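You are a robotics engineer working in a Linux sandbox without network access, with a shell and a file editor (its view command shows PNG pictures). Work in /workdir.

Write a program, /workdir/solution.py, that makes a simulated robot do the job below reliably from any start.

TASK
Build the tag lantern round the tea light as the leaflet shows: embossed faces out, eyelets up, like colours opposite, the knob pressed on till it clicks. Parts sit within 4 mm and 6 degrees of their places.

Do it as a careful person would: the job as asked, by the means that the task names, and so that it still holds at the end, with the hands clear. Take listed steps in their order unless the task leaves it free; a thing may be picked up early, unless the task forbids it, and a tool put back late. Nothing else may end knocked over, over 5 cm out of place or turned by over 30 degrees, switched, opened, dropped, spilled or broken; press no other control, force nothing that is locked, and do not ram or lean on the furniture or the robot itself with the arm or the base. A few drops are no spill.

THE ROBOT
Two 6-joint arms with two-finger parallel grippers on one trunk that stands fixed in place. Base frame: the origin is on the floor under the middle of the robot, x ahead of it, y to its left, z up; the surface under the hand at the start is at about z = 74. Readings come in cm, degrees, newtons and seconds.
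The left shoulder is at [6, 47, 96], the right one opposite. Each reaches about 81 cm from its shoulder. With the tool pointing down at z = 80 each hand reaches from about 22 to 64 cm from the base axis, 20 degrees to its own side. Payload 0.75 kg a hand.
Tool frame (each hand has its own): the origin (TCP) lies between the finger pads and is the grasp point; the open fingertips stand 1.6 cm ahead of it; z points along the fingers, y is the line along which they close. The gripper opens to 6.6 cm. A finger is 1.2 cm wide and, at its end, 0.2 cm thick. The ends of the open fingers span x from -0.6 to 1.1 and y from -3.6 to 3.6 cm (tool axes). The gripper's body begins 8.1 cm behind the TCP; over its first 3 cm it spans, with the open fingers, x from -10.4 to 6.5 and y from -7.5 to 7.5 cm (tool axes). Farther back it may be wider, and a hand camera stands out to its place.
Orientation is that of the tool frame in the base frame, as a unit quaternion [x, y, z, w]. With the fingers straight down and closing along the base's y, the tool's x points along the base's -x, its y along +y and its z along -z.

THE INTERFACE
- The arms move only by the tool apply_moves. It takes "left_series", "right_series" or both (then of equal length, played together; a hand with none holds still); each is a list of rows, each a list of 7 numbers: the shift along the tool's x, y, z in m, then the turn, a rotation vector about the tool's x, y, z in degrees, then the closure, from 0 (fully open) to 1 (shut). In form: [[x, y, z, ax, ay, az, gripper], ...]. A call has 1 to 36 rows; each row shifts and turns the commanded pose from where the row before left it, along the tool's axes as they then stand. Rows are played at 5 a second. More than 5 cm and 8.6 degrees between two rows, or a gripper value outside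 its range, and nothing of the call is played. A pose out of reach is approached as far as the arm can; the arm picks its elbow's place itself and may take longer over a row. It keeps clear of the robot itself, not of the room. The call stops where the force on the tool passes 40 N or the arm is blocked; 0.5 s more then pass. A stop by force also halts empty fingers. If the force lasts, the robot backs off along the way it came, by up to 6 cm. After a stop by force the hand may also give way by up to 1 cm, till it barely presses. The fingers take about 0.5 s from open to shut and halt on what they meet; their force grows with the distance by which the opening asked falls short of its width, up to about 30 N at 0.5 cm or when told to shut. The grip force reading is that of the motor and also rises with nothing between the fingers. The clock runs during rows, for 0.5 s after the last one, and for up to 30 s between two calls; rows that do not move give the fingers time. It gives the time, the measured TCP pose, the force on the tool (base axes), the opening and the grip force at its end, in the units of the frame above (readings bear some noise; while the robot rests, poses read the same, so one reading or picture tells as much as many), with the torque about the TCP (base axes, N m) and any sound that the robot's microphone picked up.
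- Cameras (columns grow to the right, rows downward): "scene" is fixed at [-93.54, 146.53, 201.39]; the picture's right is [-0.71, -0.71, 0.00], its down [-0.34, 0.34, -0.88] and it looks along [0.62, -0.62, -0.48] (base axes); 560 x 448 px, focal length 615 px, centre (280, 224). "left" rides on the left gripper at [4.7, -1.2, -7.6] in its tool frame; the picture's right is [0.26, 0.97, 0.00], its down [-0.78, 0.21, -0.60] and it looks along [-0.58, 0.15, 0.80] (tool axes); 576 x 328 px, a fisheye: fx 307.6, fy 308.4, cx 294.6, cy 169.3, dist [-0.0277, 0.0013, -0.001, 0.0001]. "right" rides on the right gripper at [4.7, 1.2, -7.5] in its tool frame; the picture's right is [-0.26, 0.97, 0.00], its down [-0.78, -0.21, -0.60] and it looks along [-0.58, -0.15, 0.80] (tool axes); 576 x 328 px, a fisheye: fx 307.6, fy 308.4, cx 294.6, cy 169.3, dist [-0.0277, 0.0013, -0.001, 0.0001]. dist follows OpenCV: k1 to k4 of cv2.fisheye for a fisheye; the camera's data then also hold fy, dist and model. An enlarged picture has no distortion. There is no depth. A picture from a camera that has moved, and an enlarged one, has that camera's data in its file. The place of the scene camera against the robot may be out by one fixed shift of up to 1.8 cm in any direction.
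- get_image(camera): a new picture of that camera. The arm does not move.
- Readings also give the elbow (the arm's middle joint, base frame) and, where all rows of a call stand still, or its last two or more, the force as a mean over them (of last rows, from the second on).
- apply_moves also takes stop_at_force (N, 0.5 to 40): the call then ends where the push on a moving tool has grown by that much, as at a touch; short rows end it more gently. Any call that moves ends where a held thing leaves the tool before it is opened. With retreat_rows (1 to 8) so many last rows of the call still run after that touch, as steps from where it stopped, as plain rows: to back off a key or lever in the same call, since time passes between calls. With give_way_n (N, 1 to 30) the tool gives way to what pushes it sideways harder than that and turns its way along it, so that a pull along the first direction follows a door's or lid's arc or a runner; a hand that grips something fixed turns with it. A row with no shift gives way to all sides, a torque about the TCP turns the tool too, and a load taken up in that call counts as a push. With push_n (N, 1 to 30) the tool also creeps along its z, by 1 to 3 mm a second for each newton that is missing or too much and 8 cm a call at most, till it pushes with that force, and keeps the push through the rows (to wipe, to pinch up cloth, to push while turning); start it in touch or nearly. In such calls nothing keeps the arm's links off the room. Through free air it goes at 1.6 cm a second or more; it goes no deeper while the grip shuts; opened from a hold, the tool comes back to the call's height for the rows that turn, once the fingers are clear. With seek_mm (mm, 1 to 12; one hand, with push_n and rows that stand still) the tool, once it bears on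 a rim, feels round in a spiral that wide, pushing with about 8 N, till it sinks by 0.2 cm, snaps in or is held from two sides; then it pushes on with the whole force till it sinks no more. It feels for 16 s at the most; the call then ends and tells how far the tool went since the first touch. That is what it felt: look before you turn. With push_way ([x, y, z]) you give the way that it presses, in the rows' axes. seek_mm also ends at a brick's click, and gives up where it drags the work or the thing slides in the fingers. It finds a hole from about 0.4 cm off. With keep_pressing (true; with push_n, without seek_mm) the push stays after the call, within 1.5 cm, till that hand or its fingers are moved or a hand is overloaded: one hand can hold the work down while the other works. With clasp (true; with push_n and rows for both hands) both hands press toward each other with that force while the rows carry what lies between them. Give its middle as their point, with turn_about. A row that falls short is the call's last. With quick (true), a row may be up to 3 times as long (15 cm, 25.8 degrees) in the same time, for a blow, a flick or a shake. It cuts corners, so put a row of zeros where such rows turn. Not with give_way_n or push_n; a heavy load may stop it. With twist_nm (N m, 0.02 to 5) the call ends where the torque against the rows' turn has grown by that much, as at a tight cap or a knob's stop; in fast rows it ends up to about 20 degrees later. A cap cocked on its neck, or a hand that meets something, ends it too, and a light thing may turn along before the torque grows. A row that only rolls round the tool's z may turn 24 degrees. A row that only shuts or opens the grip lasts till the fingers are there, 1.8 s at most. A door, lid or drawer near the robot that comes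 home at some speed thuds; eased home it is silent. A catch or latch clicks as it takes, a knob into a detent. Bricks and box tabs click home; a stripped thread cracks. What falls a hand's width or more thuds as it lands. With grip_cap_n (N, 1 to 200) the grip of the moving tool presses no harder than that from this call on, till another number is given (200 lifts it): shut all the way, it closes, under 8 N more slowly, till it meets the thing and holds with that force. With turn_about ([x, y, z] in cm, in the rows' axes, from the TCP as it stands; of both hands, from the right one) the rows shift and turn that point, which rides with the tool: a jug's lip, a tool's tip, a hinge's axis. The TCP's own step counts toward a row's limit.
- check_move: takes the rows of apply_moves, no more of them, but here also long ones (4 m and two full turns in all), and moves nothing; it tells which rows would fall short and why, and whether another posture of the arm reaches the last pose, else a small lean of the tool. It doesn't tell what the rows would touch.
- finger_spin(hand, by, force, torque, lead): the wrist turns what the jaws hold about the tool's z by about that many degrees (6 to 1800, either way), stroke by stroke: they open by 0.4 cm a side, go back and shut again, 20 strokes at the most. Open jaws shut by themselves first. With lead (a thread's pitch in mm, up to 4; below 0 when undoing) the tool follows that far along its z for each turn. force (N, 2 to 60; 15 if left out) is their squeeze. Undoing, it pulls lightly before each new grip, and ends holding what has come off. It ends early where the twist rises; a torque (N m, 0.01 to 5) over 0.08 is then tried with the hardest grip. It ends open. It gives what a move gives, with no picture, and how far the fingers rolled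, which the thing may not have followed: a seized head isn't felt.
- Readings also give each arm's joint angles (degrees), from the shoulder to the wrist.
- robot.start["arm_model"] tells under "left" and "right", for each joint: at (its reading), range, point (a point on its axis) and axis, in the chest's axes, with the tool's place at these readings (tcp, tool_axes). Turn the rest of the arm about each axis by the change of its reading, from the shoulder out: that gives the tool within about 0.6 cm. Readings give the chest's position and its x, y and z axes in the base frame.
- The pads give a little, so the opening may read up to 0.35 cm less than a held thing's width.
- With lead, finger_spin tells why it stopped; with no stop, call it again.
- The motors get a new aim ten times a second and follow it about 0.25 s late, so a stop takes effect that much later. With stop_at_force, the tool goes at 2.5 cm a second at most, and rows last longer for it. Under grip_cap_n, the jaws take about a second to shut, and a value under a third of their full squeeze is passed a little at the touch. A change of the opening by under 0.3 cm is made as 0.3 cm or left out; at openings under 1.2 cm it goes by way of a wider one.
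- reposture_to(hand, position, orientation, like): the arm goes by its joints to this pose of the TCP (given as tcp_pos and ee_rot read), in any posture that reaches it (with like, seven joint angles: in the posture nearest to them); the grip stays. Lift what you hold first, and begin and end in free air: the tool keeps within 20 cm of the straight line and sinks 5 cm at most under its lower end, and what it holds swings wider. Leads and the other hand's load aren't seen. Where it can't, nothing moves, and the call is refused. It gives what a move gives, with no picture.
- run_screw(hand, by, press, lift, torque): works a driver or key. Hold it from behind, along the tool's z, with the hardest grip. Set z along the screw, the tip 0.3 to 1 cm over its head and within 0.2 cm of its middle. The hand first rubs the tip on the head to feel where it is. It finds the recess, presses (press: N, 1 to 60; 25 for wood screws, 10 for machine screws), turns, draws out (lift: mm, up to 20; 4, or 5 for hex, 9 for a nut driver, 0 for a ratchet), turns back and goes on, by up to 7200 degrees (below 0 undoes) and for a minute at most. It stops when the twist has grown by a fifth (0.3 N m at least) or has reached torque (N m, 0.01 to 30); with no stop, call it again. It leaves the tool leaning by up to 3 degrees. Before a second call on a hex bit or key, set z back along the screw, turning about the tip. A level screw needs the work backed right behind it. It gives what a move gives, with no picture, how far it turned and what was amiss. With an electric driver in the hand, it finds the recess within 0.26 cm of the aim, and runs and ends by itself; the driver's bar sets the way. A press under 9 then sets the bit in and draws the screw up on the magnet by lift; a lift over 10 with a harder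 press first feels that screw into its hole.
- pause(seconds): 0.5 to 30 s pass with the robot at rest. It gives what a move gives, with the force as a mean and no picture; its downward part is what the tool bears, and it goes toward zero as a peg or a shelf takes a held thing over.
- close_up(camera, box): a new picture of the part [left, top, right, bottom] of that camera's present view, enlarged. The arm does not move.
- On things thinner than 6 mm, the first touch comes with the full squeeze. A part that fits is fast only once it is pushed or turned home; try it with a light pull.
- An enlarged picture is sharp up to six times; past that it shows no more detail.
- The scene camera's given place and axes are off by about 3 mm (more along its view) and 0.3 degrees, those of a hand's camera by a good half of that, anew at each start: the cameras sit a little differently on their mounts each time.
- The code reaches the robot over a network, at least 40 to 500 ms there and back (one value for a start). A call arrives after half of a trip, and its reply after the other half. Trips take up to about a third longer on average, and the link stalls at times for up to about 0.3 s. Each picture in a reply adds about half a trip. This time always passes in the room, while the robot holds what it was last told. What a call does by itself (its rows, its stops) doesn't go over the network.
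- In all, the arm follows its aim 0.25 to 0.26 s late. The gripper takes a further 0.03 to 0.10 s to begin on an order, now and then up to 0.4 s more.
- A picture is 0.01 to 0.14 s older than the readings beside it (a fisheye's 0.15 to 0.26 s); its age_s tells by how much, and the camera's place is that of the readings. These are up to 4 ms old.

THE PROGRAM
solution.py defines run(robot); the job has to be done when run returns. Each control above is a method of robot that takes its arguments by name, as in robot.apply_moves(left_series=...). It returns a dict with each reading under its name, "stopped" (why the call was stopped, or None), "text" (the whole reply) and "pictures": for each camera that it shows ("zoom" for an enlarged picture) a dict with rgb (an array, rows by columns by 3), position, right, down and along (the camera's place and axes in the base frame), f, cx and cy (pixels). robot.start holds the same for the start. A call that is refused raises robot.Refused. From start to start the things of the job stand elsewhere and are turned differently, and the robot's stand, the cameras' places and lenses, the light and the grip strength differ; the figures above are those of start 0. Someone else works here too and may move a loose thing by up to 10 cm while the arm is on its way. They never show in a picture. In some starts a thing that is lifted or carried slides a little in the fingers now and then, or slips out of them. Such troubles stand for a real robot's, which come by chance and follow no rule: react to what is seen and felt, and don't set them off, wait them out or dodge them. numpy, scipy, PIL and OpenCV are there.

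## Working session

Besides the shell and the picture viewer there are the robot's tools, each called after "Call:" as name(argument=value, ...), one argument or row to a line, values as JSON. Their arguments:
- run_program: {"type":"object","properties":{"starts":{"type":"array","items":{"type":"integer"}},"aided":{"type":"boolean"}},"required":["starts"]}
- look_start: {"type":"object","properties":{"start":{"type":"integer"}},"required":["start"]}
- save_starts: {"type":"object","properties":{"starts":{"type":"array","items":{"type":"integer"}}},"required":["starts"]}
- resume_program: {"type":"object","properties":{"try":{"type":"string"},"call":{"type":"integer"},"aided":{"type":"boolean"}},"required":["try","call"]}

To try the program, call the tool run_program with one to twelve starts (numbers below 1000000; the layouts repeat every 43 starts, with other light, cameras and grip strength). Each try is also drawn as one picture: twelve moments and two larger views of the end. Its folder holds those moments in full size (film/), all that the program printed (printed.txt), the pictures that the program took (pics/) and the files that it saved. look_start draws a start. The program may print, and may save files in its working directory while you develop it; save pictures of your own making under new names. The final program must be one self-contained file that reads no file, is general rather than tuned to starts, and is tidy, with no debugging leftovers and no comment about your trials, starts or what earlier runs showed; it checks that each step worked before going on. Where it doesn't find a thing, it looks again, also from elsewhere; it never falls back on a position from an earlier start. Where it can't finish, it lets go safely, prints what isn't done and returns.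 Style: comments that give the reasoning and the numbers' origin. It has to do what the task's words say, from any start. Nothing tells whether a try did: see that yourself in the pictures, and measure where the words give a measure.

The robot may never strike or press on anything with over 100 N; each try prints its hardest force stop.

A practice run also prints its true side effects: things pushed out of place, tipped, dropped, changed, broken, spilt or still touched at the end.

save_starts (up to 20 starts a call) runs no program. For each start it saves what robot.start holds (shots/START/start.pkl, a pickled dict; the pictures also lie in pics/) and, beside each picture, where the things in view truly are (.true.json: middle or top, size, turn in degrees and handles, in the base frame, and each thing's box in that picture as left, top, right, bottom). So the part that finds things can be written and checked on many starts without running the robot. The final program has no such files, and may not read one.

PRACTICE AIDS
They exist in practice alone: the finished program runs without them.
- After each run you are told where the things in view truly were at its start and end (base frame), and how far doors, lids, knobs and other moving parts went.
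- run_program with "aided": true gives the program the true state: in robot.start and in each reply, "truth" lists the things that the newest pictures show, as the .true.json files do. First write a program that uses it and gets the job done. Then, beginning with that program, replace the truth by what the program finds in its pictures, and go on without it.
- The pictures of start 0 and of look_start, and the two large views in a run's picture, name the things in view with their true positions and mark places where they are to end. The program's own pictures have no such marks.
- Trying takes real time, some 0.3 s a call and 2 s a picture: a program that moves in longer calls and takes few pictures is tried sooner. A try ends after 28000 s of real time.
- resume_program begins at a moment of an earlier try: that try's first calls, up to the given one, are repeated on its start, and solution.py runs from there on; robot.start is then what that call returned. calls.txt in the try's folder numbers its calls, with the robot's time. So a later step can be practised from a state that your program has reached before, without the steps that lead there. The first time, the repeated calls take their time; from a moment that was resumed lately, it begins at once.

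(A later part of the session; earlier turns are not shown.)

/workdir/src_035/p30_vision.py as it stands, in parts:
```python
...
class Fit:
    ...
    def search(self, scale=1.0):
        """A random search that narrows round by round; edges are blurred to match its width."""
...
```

View /tmp/a.png

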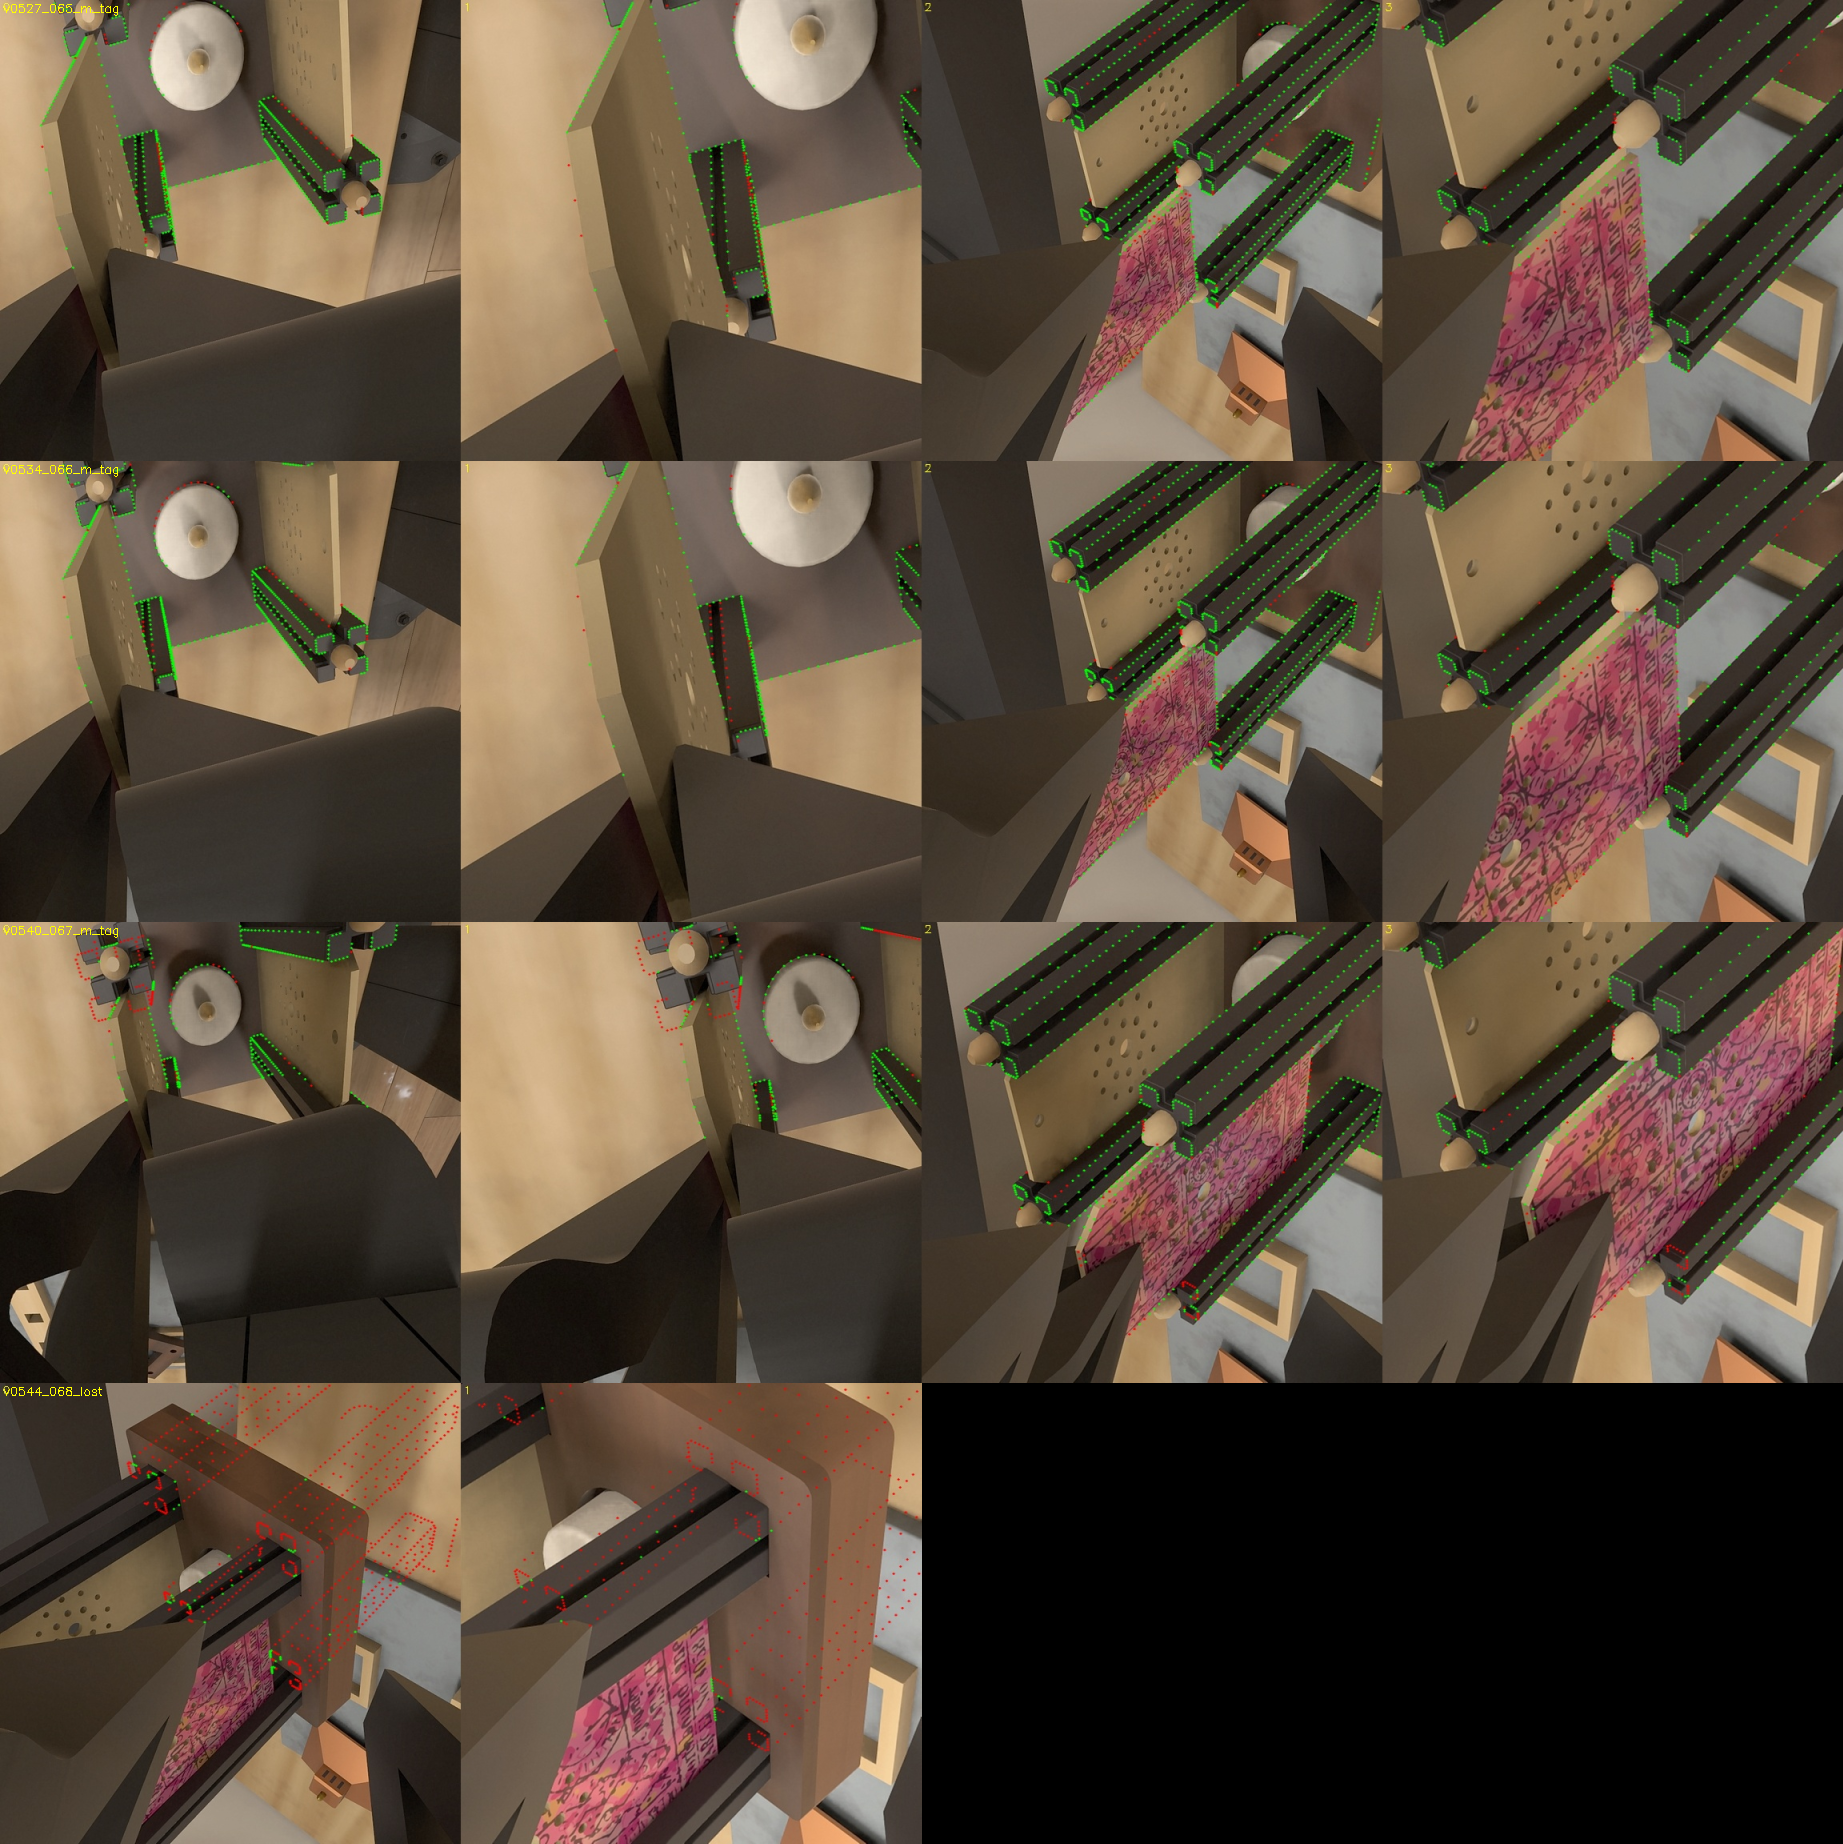

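View /tmp/b.png

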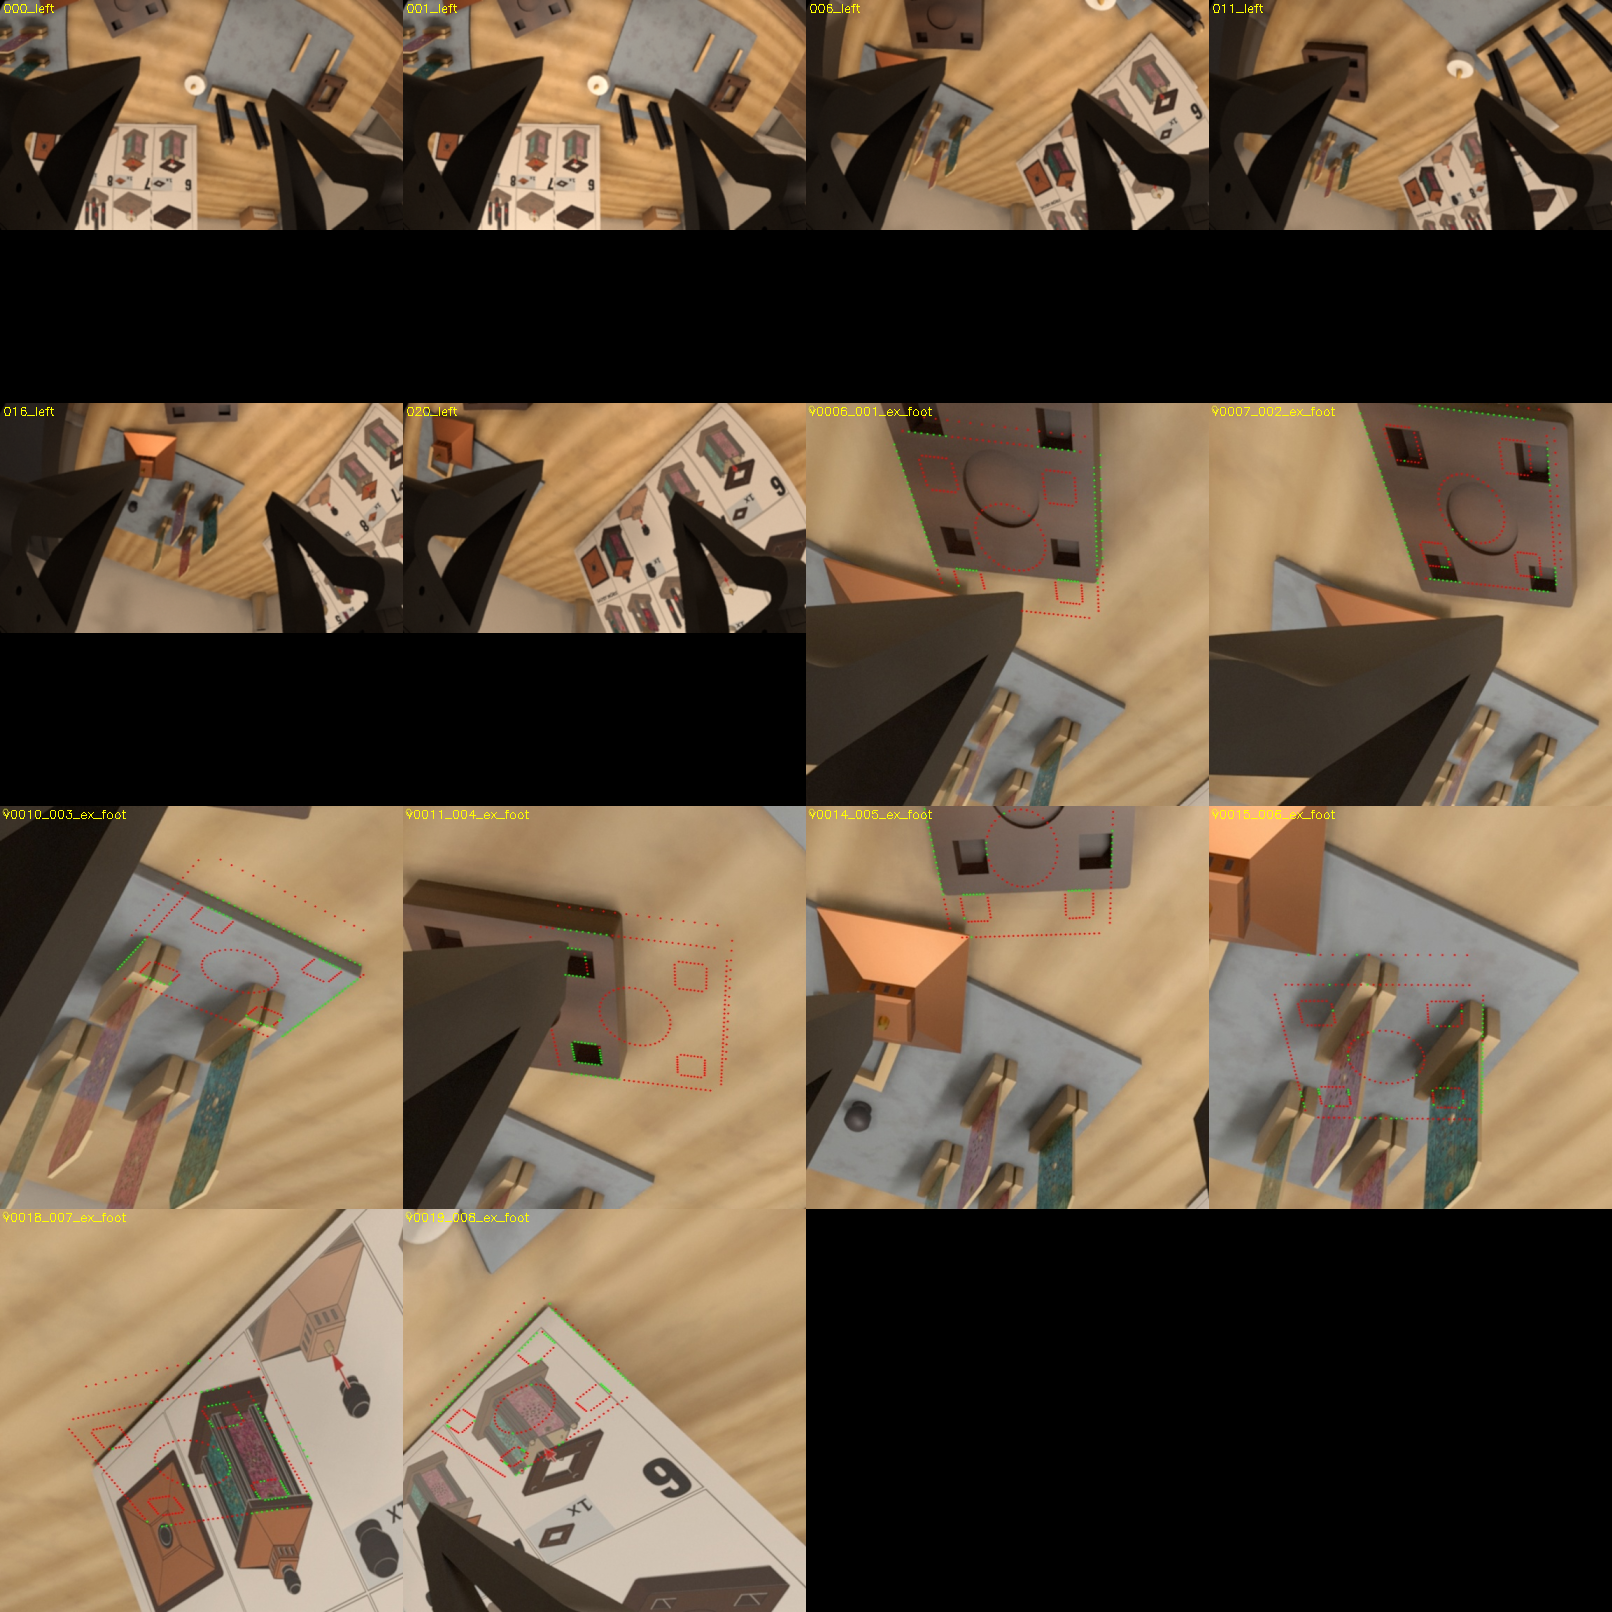

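```bash
cd /workdir; cat > /tmp/s.py <<'E'
import glob,re,numpy as np
rows=[]
for f in sorted(glob.glob('runs/03[0-7]_*/log.txt')):
    L=open(f).read().split('\n')
    for i,l in enumerate(L):
        m=re.search(r'measure rel \[(.*?)\].*grooves (\[\[.*?\]\]).* sup (\[.*?\]) pads.*tops (.*)',l)
        if not m: continue
        rel=np.array(m.group(1).split(),float); g=np.array(eval(m.group(2))); s=eval(m.group(3))
        if rel[2]<-5:
            nxt=L[i+1]; z=re.search(r'miss \[(.*?)\] F (\[.*?\])',nxt)
            out=next((x for x in L[i+1:i+5] if 'confirm' in x or 'measure' in x or 'RECOVER' in x),'')
            rows.append((np.ptp(g[:,1]),np.abs(g[:,0]).max(),min(s[1:5]),rel,'C' if 'confirm' in out else 'R' if 'RECOVER' in out else 'retry',f[5:-8],l[:5],z.group(1).split()[2] if z else '',z.group(2) if z else ''))
print(len(rows))
p=np.array([r[0] for r in rows]); print(np.histogram(p,np.arange(6.1,7.1,.05)))
print(np.histogram([r[2] for r in rows],np.arange(0,1.05,.05)))
print(np.histogram([r[1] for r in rows],np.arange(0,.6,.03)))
for r in sorted(rows,key=lambda r:-r[0])[:28]: print('%.2f %.2f %.2f'%r[:3],*r[3:])
print()
for r in sorted(rows,key=lambda r:r[2])[:12]: print('%.2f %.2f %.2f'%r[:3],*r[3:])
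E
python /tmp/s.py
```

```text
255
(array([ 0,  2,  7, 50, 38, 29, 31, 20, 14, 18, 16,  9,  8,  3,  2,  5,  3,
        0,  0]), array([6.1 , 6.15, 6.2 , 6.25, 6.3 , 6.35, 6.4 , 6.45, 6.5 , 6.55, 6.6 ,
       6.65, 6.7 , 6.75, 6.8 , 6.85, 6.9 , 6.95, 7.  , 7.05]))
(array([ 0,  0,  0,  0,  0,  1,  0,  2,  3,  3,  2,  5,  7, 14, 16, 23, 80,
       71, 28,  0]), array([0.  , 0.05, 0.1 , 0.15, 0.2 , 0.25, 0.3 , 0.35, 0.4 , 0.45, 0.5 ,
       0.55, 0.6 , 0.65, 0.7 , 0.75, 0.8 , 0.85, 0.9 , 0.95, 1.  ]))
(array([46, 95, 72, 18, 12,  7,  3,  1,  0,  0,  0,  0,  0,  0,  0,  0,  1,
        0,  0]), array([0.  , 0.03, 0.06, 0.09, 0.12, 0.15, 0.18, 0.21, 0.24, 0.27, 0.3 ,
       0.33, 0.36, 0.39, 0.42, 0.45, 0.48, 0.51, 0.54, 0.57]))
6.92 0.13 0.87 [ 0.05 -0.16 -6.66] retry 033_start14  489  0.12 [-5.8, -9.5, -3.6]
6.91 0.18 0.88 [-0.06  0.09 -6.4 ] retry 033_start16  413  -0.23 [0.4, -0.2, -3.8]
6.91 0.10 0.90 [ 0.09 -0.1  -6.27] retry 037_start140  340  0.15 [-5.6, -9.1, -3.6]
6.89 0.12 0.86 [ 0.06 -0.09 -6.68] retry 032_start10  366  0.05 [-6.8, -10.0, -3.3]
6.89 0.14 0.91 [ 0.06 -0.08 -6.55] retry 032_start14  345  -0.51 [-2.7, -4.4, -2.3]
6.87 0.07 0.85 [ 0.03 -0.1  -6.53] retry 032_start10  306  -0.09 [-5.1, -7.9, -3.8]
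6.87 0.15 0.90 [ 0.06 -0.08 -6.5 ] retry 033_start14  459  0.18 [-6.2, -9.4, -2.7]
6.87 0.06 0.86 [ 0.06 -0.09 -6.64] retry 033_start16  307  0.43 [-6.6, -9.5, -3.6]
6.84 0.13 0.77 [ 0.06  0.12 -6.77] retry 035_start29  436  -0.28 [-0.2, -0.4, -3.9]
6.83 0.09 0.66 [ 0.1  -0.06 -6.69] retry 032_start1  507  0.17 [-6.1, -8.5, -3.2]
6.78 0.08 0.74 [ 0.12 -0.1  -6.76] retry 036_start101  493  -0.46 [-4.9, -6.3, -3.5]
6.78 0.05 0.28 [ 0.15 -0.1  -6.65] retry 037_start88  604  0.12 [-7.6, -7.5, -3.1]
6.75 0.06 0.59 [-0.08 -0.03 -6.71] retry 037_start113  716  0.02 [-0.5, -0.2, -4.2]
6.74 0.03 0.89 [-0.02 -0.04 -6.74] retry 032_start10  393  0.19 [-7.2, -10.4, -4.2]
6.72 0.05 0.84 [-0.   -0.03 -6.62] retry 032_start0  354  0.38 [-6.6, -8.8, -3.3]
6.72 0.09 0.76 [-0.1   0.12 -6.26] retry 037_start113  469  0.05 [-5.0, -8.6, -3.6]
6.71 0.05 0.62 [ 0.03 -0.01 -6.8 ] retry 036_start95  549  -0.13 [0.8, -0.3, -4.5]
6.70 0.12 0.84 [-0.11 -0.21 -6.86] retry 033_start14  627  -0.04 [1.3, 0.7, -3.1]
6.70 0.04 0.65 [ 0.02 -0.02 -6.72] retry 037_start113  744  0.02 [1.6, 0.3, -3.7]
6.70 0.10 0.77 [ 0.17 -0.16 -7.04] retry 033_start24  694  0.03 [0.3, -0.1, -3.1]
6.70 0.05 0.67 [-0.06 -0.05 -6.79] retry 037_start113  783  -0.21 [-0.2, 0.3, -3.2]
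6.69 0.05 0.60 [-0.04 -0.09 -6.9 ] retry 036_start28  566  -0.11 [-0.2, 1.4, -3.0]
6.68 0.12 0.68 [-0.05 -0.23 -6.93] retry 036_start28  601  -0.18 [0.0, 0.8, -3.5]
6.68 0.01 0.86 [ 0.04 -0.05 -6.4 ] retry 037_start140  384  -0.01 [-4.8, -8.5, -2.7]
6.67 0.03 0.78 [-0.06 -0.   -6.74] retry 036_start74  548  0. [0.1, 0.2, -4.4]
6.66 0.08 0.88 [-0.03  0.01 -6.9 ] retry 033_start14  603  0.02 [0.9, 0.8, -3.0]
6.66 0.07 0.72 [ 0.09 -0.02 -6.86] retry 036_start101  526  -0.15 [-6.9, -9.3, -2.4]
6.65 0.01 0.84 [ 0.01 -0.08 -6.68] retry 032_start10  332  0.11 [-7.4, -10.1, -3.1]

6.78 0.05 0.28 [ 0.15 -0.1  -6.65] retry 037_start88  604  0.12 [-7.6, -7.5, -3.1]
6.26 0.02 0.37 [ 0.08 -0.15 -6.98] C 033_start22  572  0.12 [1.0, 2.1, 2.7]
6.40 0.04 0.38 [ 0.03  0.08 -6.56] C 037_start146  447  0.16 [-2.6, -2.8, 1.2]
6.29 0.02 0.40 [ 0.08 -0.02 -6.63] C 033_start21  578  0.48 [-0.7, 1.5, 1.9]
6.30 0.06 0.41 [ 0.13 -0.   -6.86] C 032_start13  575  0.26 [-0.8, 1.7, 2.5]
6.24 0.17 0.44 [ 0.15 -0.34 -6.67] C 033_start24  645  0.32 [-0.3, -0.8, 1.8]
6.29 0.07 0.46 [ 0.01  0.04 -6.7 ] C 036_start27  455  0.21 [-0.7, 1.4, 1.8]
6.31 0.49 0.48 [-0.22 -0.09 -6.47] retry 036_start69  406  -0.23 [0.8, 0.6, -2.9]
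6.27 0.14 0.49 [ 0.13  0.06 -6.87] C 032_start12  472  0.29 [1.2, 1.7, 2.9]
6.40 0.06 0.51 [-0.04  0.06 -6.49] C 037_start113  609  0.36 [-0.1, 0.4, 2.6]
6.28 0.11 0.53 [ 0.13  0.03 -7.02] C 032_start12  532  0.11 [0.4, 1.6, 2.0]
6.27 0.15 0.56 [ 0.14  0.09 -6.9 ] C 037_start140  620  0.12 [0.8, 1.6, 2.5]
```

```bash
cd /workdir; wc -l src/*.py; cat src/p00_head.py src/p10_geometry.py src/p15_colours.py src/p20_shapes.py
```

```text
    10 src/p00_head.py
   122 src/p10_geometry.py
    75 src/p15_colours.py
   247 src/p20_shapes.py
   263 src/p30_vision.py
   310 src/p40_arm.py
   179 src/p50_cell.py
   277 src/p55_survey.py
   390 src/p60_job.py
   439 src/p70_build.py
    10 src/p80_run.py
  2322 total
"""Builds the tag lantern round the tea light, in the leaflet's order: foot, tea light, four posts,
two pink tags, two teal tags, frame, roof, knob.

The fits are tight (0.6 mm for a tag) and the arms are soft, with readings that are some millimetres
and degrees off. So nothing rests on a reading alone: edge models of the parts are laid on enlarged
pictures, one hand carries a part while the other watches it, and only the last millimetres are gone
blind. The left hand sets tea light, posts and frame; the right hand sets tags, roof and knob.

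Sizes of parts, boards and hands are measured from pictures, unless the robot's data give them.
"""
import collections
import contextlib
import functools
import itertools

import cv2
import numpy as np
from scipy.optimize import least_squares
from scipy.spatial import ConvexHull
from scipy.spatial.transform import Rotation

# ======================================================================================
# Geometry. Lengths are in cm and angles in degrees; a pose is a 4 x 4 matrix.
# ======================================================================================

UP = np.array([0.0, 0.0, 1.0])
DOWN = np.diag([-1.0, 1.0, -1.0])  # the tool's axes with the fingers straight down
RAD = np.pi / 180


def turn(vector):
    """The rotation matrix of a rotation vector."""
    return cv2.Rodrigues(np.asarray(vector, float) * RAD)[0]


def turn_of(R):
    return Rotation.from_matrix(R[:3, :3]).as_rotvec() / RAD


def pose(at=(0, 0, 0), R=None):
    T = np.eye(4)
    T[:3, 3] = at
    if R is not None:
        T[:3, :3] = R
    return T


def rigid(at, axes):
    """A pose from axes that rounding has left not quite square."""
    return pose(at, Rotation.from_matrix(np.transpose(axes)).as_matrix())


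def upright(at, yaw=0.0):
    return pose(at, turn([0, 0, yaw]))


def inverse(T):
    return pose(-T[:3, :3].T @ T[:3, 3], T[:3, :3].T)


def apply(T, points):
    return np.asarray(points, float) @ T[:3, :3].T + T[:3, 3]


def shifted(T, by):
    """T moved along the base's axes."""
    return pose(T[:3, 3] + by, T[:3, :3])


def twist(six):
    return pose(six[:3], turn(six[3:]))


def difference(A, B):
    """Shift and turn that lead from pose B to pose A, in the base's axes."""
    return np.r_[A[:3, 3] - B[:3, 3], turn_of(A[:3, :3] @ B[:3, :3].T)]


def between(A, B, part):
    """The pose that lies that part of the way from A to B."""
    way = part * difference(B, A)
    return pose(A[:3, 3] + way[:3], turn(way[3:]) @ A[:3, :3])


def unit(v):
    return v / np.maximum(np.linalg.norm(v, axis=-1, keepdims=True), 1e-12)


def yaw_of(T):
    return np.arctan2(T[1, 0], T[0, 0]) / RAD


def tilt_of(T):
    return np.arccos(np.clip(T[2, 2], -1, 1)) / RAD


def bearing(v):
    return np.arctan2(v[1], v[0]) / RAD


def heading(angle):
    return np.array([np.cos(angle * RAD), np.sin(angle * RAD), 0.0])


def wrap(angle, period=360.0):
    return (angle + period / 2) % period - period / 2


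def tool(at, toward=0.0, lean=0.0, roll=0.0):
    """A tool pose: the fingers point down, leaning `toward` a compass direction."""
    return pose(at, turn([0, 0, toward]) @ turn([0, -lean, 0]) @ DOWN @ turn([0, 0, roll]))


def box_corners(x, y, z):
    return np.array(list(itertools.product(x, y, z)), float)


def square_stack(*levels):
    """Corners of squares about the z axis, given as (half width, z)."""
    return np.vstack([box_corners((-h, h), (-h, h), (z,)) for h, z in levels])


def round_stack(*levels, sides=32):
    """Points on circles about the z axis, given as (radius, z)."""
    a = np.arange(sides) * 2 * np.pi / sides
    return np.vstack([np.c_[r * np.cos(a), r * np.sin(a), np.full(sides, z)] for r, z in levels])


def hull_planes(points):
    """The planes (normal, offset) of a convex hull; inside is where all are negative."""
    planes = ConvexHull(points).equations
    return planes[np.unique(np.round(planes, 4) + 0.0, axis=0, return_index=True)[1]]


# ======================================================================================
# Colours. Each test takes pixels (R, G, B) and tells from 0 to 1 how well they fit.
# ======================================================================================

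def ramp(value, none, full):
    return np.clip((value - none) / (full - none), 0, 1)


def white_balance(rgb, gain):
    """The gains that bring the lit table top to the colour for which these tests are made;
    in a picture with little of it, the gains so far."""
    pixels = rgb.reshape(-1, 3)[::7] + 1.0
    wood = pixels[(np.abs(pixels[:, 1:] / pixels[:, :1] - [0.78, 0.5]) < [0.13, 0.17]).all(1) & (pixels[:, 0] > 60)]
    if len(wood) < 0.15 * len(pixels):
        return gain
    low, high = np.percentile(wood[:, 0], [50, 90])
    return np.array([187, 146, 96]) / np.median(wood[(wood[:, 0] >= low) & (wood[:, 0] <= high)], axis=0)


def is_black(rgb):
    return ramp(rgb.max(-1), 95, 60)


def is_walnut(rgb):
    return ramp(rgb[..., 0], 170, 140) * ramp(rgb[..., 0] - rgb[..., 2], -4, 4)


def is_pink(rgb):
    red = rgb[..., 0] + 8
    return ramp(rgb[..., 1] / red, 0.66, 0.54) * ramp((rgb[..., 2] - rgb[..., 1]) / red, -0.10, -0.02)


def is_teal(rgb):
    return ramp((rgb[..., 1] - rgb[..., 0]) / (rgb[..., 1] + 12), 0.04, 0.2)


def is_copper(rgb):
    red = rgb[..., 0] + 4
    return np.maximum(ramp(rgb[..., 1] / red, 0.64, 0.54) * ramp((rgb[..., 1] - rgb[..., 2]) / red, 0.02, 0.08),
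                      0.7 * ramp(red, 215, 245))


def is_white(rgb):
    """In the shade, white takes on the table's brown."""
    return (0.35 + 0.65 * ramp(rgb[..., 2] / (rgb[..., 0] + 4), 0.55, 0.68)) * ramp(rgb[..., 1], 50, 80)


def is_card(rgb):
    red = rgb[..., 0] + 4
    return (ramp(rgb[..., 1] / red, 0.55, 0.65) * ramp(rgb[..., 1] / red, 0.98, 0.9)
            * ramp(rgb[..., 2] / red, 0.82, 0.72) * ramp(red, 45, 75))


# The tests above only tell an edge's inside from its outside. These must pick a part out of the whole table.

def is_dark_wood(rgb):
    red = rgb[..., 0] + 2
    return ramp(red, 160, 135) * ramp(red, 30, 45) * ramp(np.abs(rgb[..., 1] / red - 0.77), 0.19, 0.12)


def is_red_copper(rgb):
    red = rgb[..., 0] + 2
    return ramp(rgb[..., 1] / red, 0.64, 0.56) * ramp((rgb[..., 1] - rgb[..., 2]) / red, 0.06, 0.12)


def is_cream(rgb):
    red = rgb[..., 0] + 2
    blue = rgb[..., 2] / red
    return np.maximum(ramp(blue, 0.68, 0.76) * ramp(blue, 0.96, 0.9) * ramp(red, 120, 160), ramp(rgb[..., 2], 210, 235))


def is_jet(rgb):
    return ramp(rgb.max(-1), 80, 52)


# ======================================================================================
# Shapes: what the parts and the hand look like, as edges to be found in pictures and
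# convex solids that hide what lies behind them.
# ======================================================================================

class Shape:
    """Edge samples (point, direction, the normals of both faces) and convex solids."""

    def __init__(self, *colours):
        self.colours = colours  # tests for what lies inside an edge; most parts have just one
        self.samples = np.zeros((0, 16))
        self.solids = []
        self.corners = np.zeros((0, 3))
        self.dots = np.zeros((0, 3))  # along the solids' edges, for measuring gaps

    def edge(self, a, b, n1, n2, smooth=False, inner=False, colour=0, sided=False, step=0.2, margin=0.08):
        """A smooth edge shows only as an outline; behind an inner one lies the part itself;
        a sided one is the rim of its first face, and shows only with that."""
        a, b = np.array(a, float), np.array(b, float)
        length = np.linalg.norm(b - a)
        margin = min(margin, length / 3)
        count = max(1, int(round((length - 2 * margin) / step)))
        at = margin + (np.arange(count) + 0.5) * (length - 2 * margin) / count
        rest = np.r_[(b - a) / length, unit(np.array(n1, float)), unit(np.array(n2, float)), smooth, inner, colour, sided]
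        rows = np.c_[a + at[:, None] * rest[:3], np.tile(rest, (count, 1))]
        self.samples = np.vstack([self.samples, rows])

    def loop(self, corners, face, hole=False, **options):
        """The rim of a flat face, or of a hole in it; corners run anticlockwise about `face`."""
        for a, b in zip(corners, np.roll(corners, -1, axis=0)):
            self.edge(a, b, face, np.cross(b - a, face) * (-1 if hole else 1), **options)

    def solid(self, points, edges=True, **options):
        hull, dots = ConvexHull(points), [self.dots]
        for i, neighbours in enumerate(hull.neighbors):
            for j in neighbours[neighbours > i]:
                n1, n2 = hull.equations[i, :3], hull.equations[j, :3]
                if n1 @ n2 < 0.9999:
                    a, b = points[np.intersect1d(hull.simplices[i], hull.simplices[j])]
                    dots.append(np.linspace(a, b, min(int(np.linalg.norm(b - a) / 0.7), 24) + 2))
                    if edges:
                        self.edge(a, b, n1, n2, **{"smooth": n1 @ n2 > 0.75, **options})
        dots = np.vstack(dots)
        self.dots = dots[np.unique(np.round(dots / 0.25), axis=0, return_index=True)[1]]
        self.solids.append(hull_planes(points))
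        self.corners = np.vstack([self.corners, points])
        self.low, self.high = self.corners.min(0), self.corners.max(0)
        return self

    def distance(self, points, far=6.0):
        """How near the nearest of the points comes (never overstated; below 0 inside)."""
        points = points[((points > self.low - far) & (points < self.high + far)).all(1)]
        if not len(points):
            return far
        return min(far, *((points @ planes[:, :3].T + planes[:, 3]).max(1).min() for planes in self.solids))

    def hides(self, eye, points):
        """Which of the points the solids hide from the eye (both in the shape's frame)."""
        hidden = np.zeros(len(points), bool)
        if not len(points) or (np.maximum(eye, points.max(0)) < self.low).any() or (
                np.minimum(eye, points.min(0)) > self.high).any():
            return hidden
        way = eye - points
        far = np.linalg.norm(way, axis=1)
        way = way / far[:, None]
        for planes in self.solids:
            if (planes[:, :3] @ eye + planes[:, 3]).max() < 0:
                continue  # the camera's own housing
            height = points @ planes[:, :3].T + planes[:, 3] + 0.015  # an edge must not hide itself
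            rate = way @ planes[:, :3].T
            cross = -height / np.where(np.abs(rate) < 1e-9, 1e-9, rate)
            enter = np.where(rate < 0, cross, 0).max(1).clip(0)
            leave = np.where(rate >= 0, cross, np.inf).min(1)
            hidden |= enter < np.minimum(leave, far)
        return hidden


def gap_between(shape, T, other, U):
    """The gap between two shapes: where convex solids meet, an edge of one enters the other."""
    across = inverse(U) @ T
    corners = apply(across, shape.corners)
    apart = np.maximum(corners.min(0) - other.high, other.low - corners.max(0)).max()
    if apart > 3:
        return apart
    near = other.distance(apply(across, shape.dots))
    return min(near, shape.distance(apply(inverse(across), other.dots)))


def square(half, z, centre=(0, 0)):
    return np.array([[centre[0] + half * x, centre[1] + half * y, z]
                     for x, y in ((1, -1), (1, 1), (-1, 1), (-1, -1))])


def circle(radius, z, centre=(0, 0), sides=24):
    return round_stack((radius, z), sides=sides) + [centre[0], centre[1], 0]


TABLE_Z = 74.0
BOARD_Z = TABLE_Z + 0.8
FOOT_HEIGHT = 2.2
PITCH = 3.15  # sockets, posts and the frame's holes lie this far from both centre lines
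CORNERS = [np.array([x * PITCH, y * PITCH, 0.0]) for x, y in ((1, 1), (-1, 1), (-1, -1), (1, -1))]
SOCKET_DEPTH = 1.6
RECESS_DEPTH = 0.5
POST_LENGTH = 12.6
PIN_LENGTH = 0.8
TAG_WIDTH, TAG_HEIGHT = 5.4, 10.8
FRAME_HEIGHT = 1.0
SPIGOT_DEPTH = 1.0
CUPOLA_TOP = 3.6
FINGER_END = (-0.16, 0.8), (0, 0.28), 1.6  # its span along the tool's x, outward from the pad, and its z


def make_foot():
    """Origin: the middle of the top face."""
    shape = Shape(is_walnut)
    shape.solid(square_stack((5, -FOOT_HEIGHT), (5, 0)), edges=False)
    shape.loop(square(5, 0), UP, margin=0.5, step=0.3)
    shape.loop(square(5, -FOOT_HEIGHT)[::-1], -UP, margin=0.5, step=0.6)
    for corner in CORNERS:
        shape.loop(square(0.825, 0, corner), UP, hole=True, inner=True, margin=0.12)
    shape.loop(circle(2.0, 0, sides=40), UP, hole=True, inner=True, step=0.4)
    return shape


def make_post():
    """Origin: the middle of the lower end. A groove 0.32 wide runs down each face."""
    shape = Shape(is_black)
    top = POST_LENGTH
    shape.solid(square_stack((0.8, 0), (0.8, top)), edges=False)
    shape.solid(round_stack((0.35, top), (0.35, top + 0.5), (0.15, top + PIN_LENGTH), sides=8), edges=False)
    for k in range(4):
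        x, y, _ = turn([0, 0, 90 * k]).T
        shape.edge(0.8 * (x + y), 0.8 * (x + y) + (top - 0.15) * UP, x, y, step=0.3)
        for side in (y, -y):
            lip, mouth = 0.8 * x + 0.16 * side, 0.8 * x + 0.24 * side + top * UP
            shape.edge(lip, lip + (top - 0.3) * UP, x, -side, inner=True, step=0.7)
            shape.edge(lip, 0.8 * (x + side), x, -UP, step=0.08, margin=0.05)
            shape.edge(mouth, 0.8 * (x + side) + top * UP, x, UP, step=0.1, margin=0.04)
            shape.edge(mouth, mouth - 0.35 * x, -side, UP, inner=True, step=0.1, margin=0.04)
    return shape


def make_tag(colour):
    """Origin: the middle of the lower edge; the embossed, coloured face looks along +x."""
    shape = Shape(colour, is_card)
    y, z = TAG_WIDTH / 2, TAG_HEIGHT
    face = np.array([[0.1, y, 0], [0.1, y, z - 0.73], [0.1, y - 0.73, z],
                     [0.1, 0.73 - y, z], [0.1, -y, z - 0.73], [0.1, -y, 0]])
    shape.solid(np.vstack([face, face * [-1, 1, 1]]), edges=False)
    x = np.array([1.0, 0, 0])
    for a, b in zip(face, np.roll(face, -1, axis=0)):
        # The coloured face counts wherever it shows; the bare back and rim only where they make the outline.
        rim = unit(np.cross(b - a, x))
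        shape.edge(a, b, x, rim, sided=True, step=0.25)
        shape.edge(a, b, rim, x, smooth=True, colour=1, sided=True, step=0.25)
        shape.edge(a - 0.2 * x, b - 0.2 * x, rim, -x, smooth=True, colour=1, step=0.25)
    return shape


def make_tea_light():
    """Origin: the middle of the underside."""
    shape = Shape(is_white).solid(round_stack((1.9, 0), (1.9, 1.65), sides=40))
    return shape.solid(round_stack((0.3, 1.65), (0.42, 2.3), (0.05, 3.6), sides=8), edges=False)


def make_frame():
    """Origin: the middle of the underside."""
    shape = Shape(is_walnut)
    for k in range(4):
        shape.solid(box_corners((2.2, 4.5), (-4.5, 4.5), (0, FRAME_HEIGHT)) @ turn([0, 0, 90 * k]), edges=False)
    for z, way in ((FRAME_HEIGHT, 1), (0, -1)):
        shape.loop(square(4.5, z)[::way], way * UP, step=0.3)
        shape.loop(square(2.2, z)[::way], way * UP, hole=True, inner=True, step=0.3)
    for corner in CORNERS:
        shape.loop(circle(0.4, FRAME_HEIGHT, corner, sides=12), UP, hole=True, inner=True)
    return shape


def make_roof():
    """Origin: the middle of the eaves' underside; below it the spigot, above the cupola and its pin."""
    shape = Shape(is_copper)
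    shape.solid(square_stack((4.3, 0), (4.3, 0.2), (1.47, 1.97)), step=0.3)
    shape.solid(square_stack((1.49, 1.96), (1.49, CUPOLA_TOP - 0.2), (1.3, CUPOLA_TOP)), inner=True, step=0.15)
    shape.solid(round_stack((0.3, 0), (0.3, 0.6), (0.17, PIN_LENGTH), sides=12) + CUPOLA_TOP * UP, inner=True)
    return shape.solid(square_stack((2.1, -SPIGOT_DEPTH), (2.1, 0)), edges=False)


def make_knob():
    """Origin: the middle; the hole is in the flange, at the lower end."""
    shape = Shape(is_black).solid(round_stack((0.8, -1.1), (0.8, -0.9), (0.66, -0.7), sides=20), step=0.15)
    shape.loop(circle(0.3, -1.1, sides=12)[::-1], -UP, hole=True, inner=True)
    ball = (0.66, -0.7), (1.0, -0.2), (1.0, 0.6), (0.65, 1.0), (0.02, 1.1)
    return shape.solid(round_stack(*ball, sides=20), smooth=True, step=0.15)


def finger_section(x, y, z, opening, side):
    return box_corners(x, (side * (opening / 2 + y[0]), side * (opening / 2 + y[1])), (z,))


def make_fingertips(opening):
    """The fingers' last 3 cm in the tool frame, whose outline the hand's own camera sees."""
    shape = Shape(is_black)
    for side in (1, -1):
        sections = FINGER_END, ((-1.24, 1.42), (0.29, 1.5), -1.4)
        shape.solid(np.vstack([finger_section(*section, opening, side) for section in sections]), smooth=True, step=0.08)
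    shape.samples = shape.samples[shape.samples[:, 2] > -1.3]
    return shape


@functools.lru_cache(None)
def make_hand(opening, margin=0.0):
    """The hand in its tool frame: two wedge fingers, the rail, the motor and two cameras."""
    shape = Shape()
    m = margin
    sections = FINGER_END, ((-2.8, 2.8), (0.35, 2.2), -4.0), ((-2.8, 2.8), (0.45, 2.7), -5.5), ((-2.1, 2.1), (0.45, 2.7), -8.1)
    for side in (1, -1):
        shape.solid(np.vstack([finger_section(np.add(x, (-m, m)), np.add(y, (-m, m)), z + m * (z > 0), opening, side)
                               for x, y, z in sections]), edges=False)
    for x, y, z in (((-2.2, 2.2), (-7.5, 7.5), (-10.8, -8.1)), ((-3.6, 3.6), (-4.5, 4.5), (-11.0, -10.2)),
                    ((-4.2, 2.2), (-3.0, 3.0), (-20.0, -10.2)), ((-13.5, -4.0), (-2.4, 2.4), (-15.0, -9.4)),
                    ((2.2, 6.5), (-2.4, 2.4), (-10.6, -8.1))):
        shape.solid(box_corners(*[(low - m, high + m) for low, high in (x, y, z)]), edges=False)
    return shape


def make_blocks(*boxes):
    """An obstacle made of boxes, each given by its ranges in x, y and z."""
    shape = Shape()
    for box in boxes:
        shape.solid(box_corners(*box), edges=False)
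    return shape


# The boards' origins are the middles of their top faces, x pointing away from the robot.
SLAB = (-13, 13), (-13, 13), (TABLE_Z - BOARD_Z, 0)
POST_PLACES = [(8.5, y) for y in (-9, -3, 3, 9)]
TAG_PLACES = [(x, y) for x in (4, 10) for y in (-5.5, 5.5)]
POST_BOARD = make_blocks(SLAB, ((6.7, 10.3), (-10.9, 10.9), (0, 1.4)),
                         *[((-8.5, -0.5), (y - 0.5, y + 0.5), (0, 0.8)) for y in (2.3, 9.9)])
TAG_BOARD = make_blocks(SLAB, ((-9.5, -3.4), (1.4, 7.5), (0, 1.0)),
                        *[((x - 1, x + 1), (y - 3.2, y + 3.2), (0, 2.2)) for x, y in TAG_PLACES])
FOREARM = make_blocks(((-3.2, 3.2), (-3.2, 3.2), (-3, 33)))
FOOT, POST, TEA_LIGHT, FRAME, ROOF = make_foot(), make_post(), make_tea_light(), make_frame(), make_roof()
PINK_TAG, TEAL_TAG, KNOB = make_tag(is_pink), make_tag(is_teal), make_knob()
```

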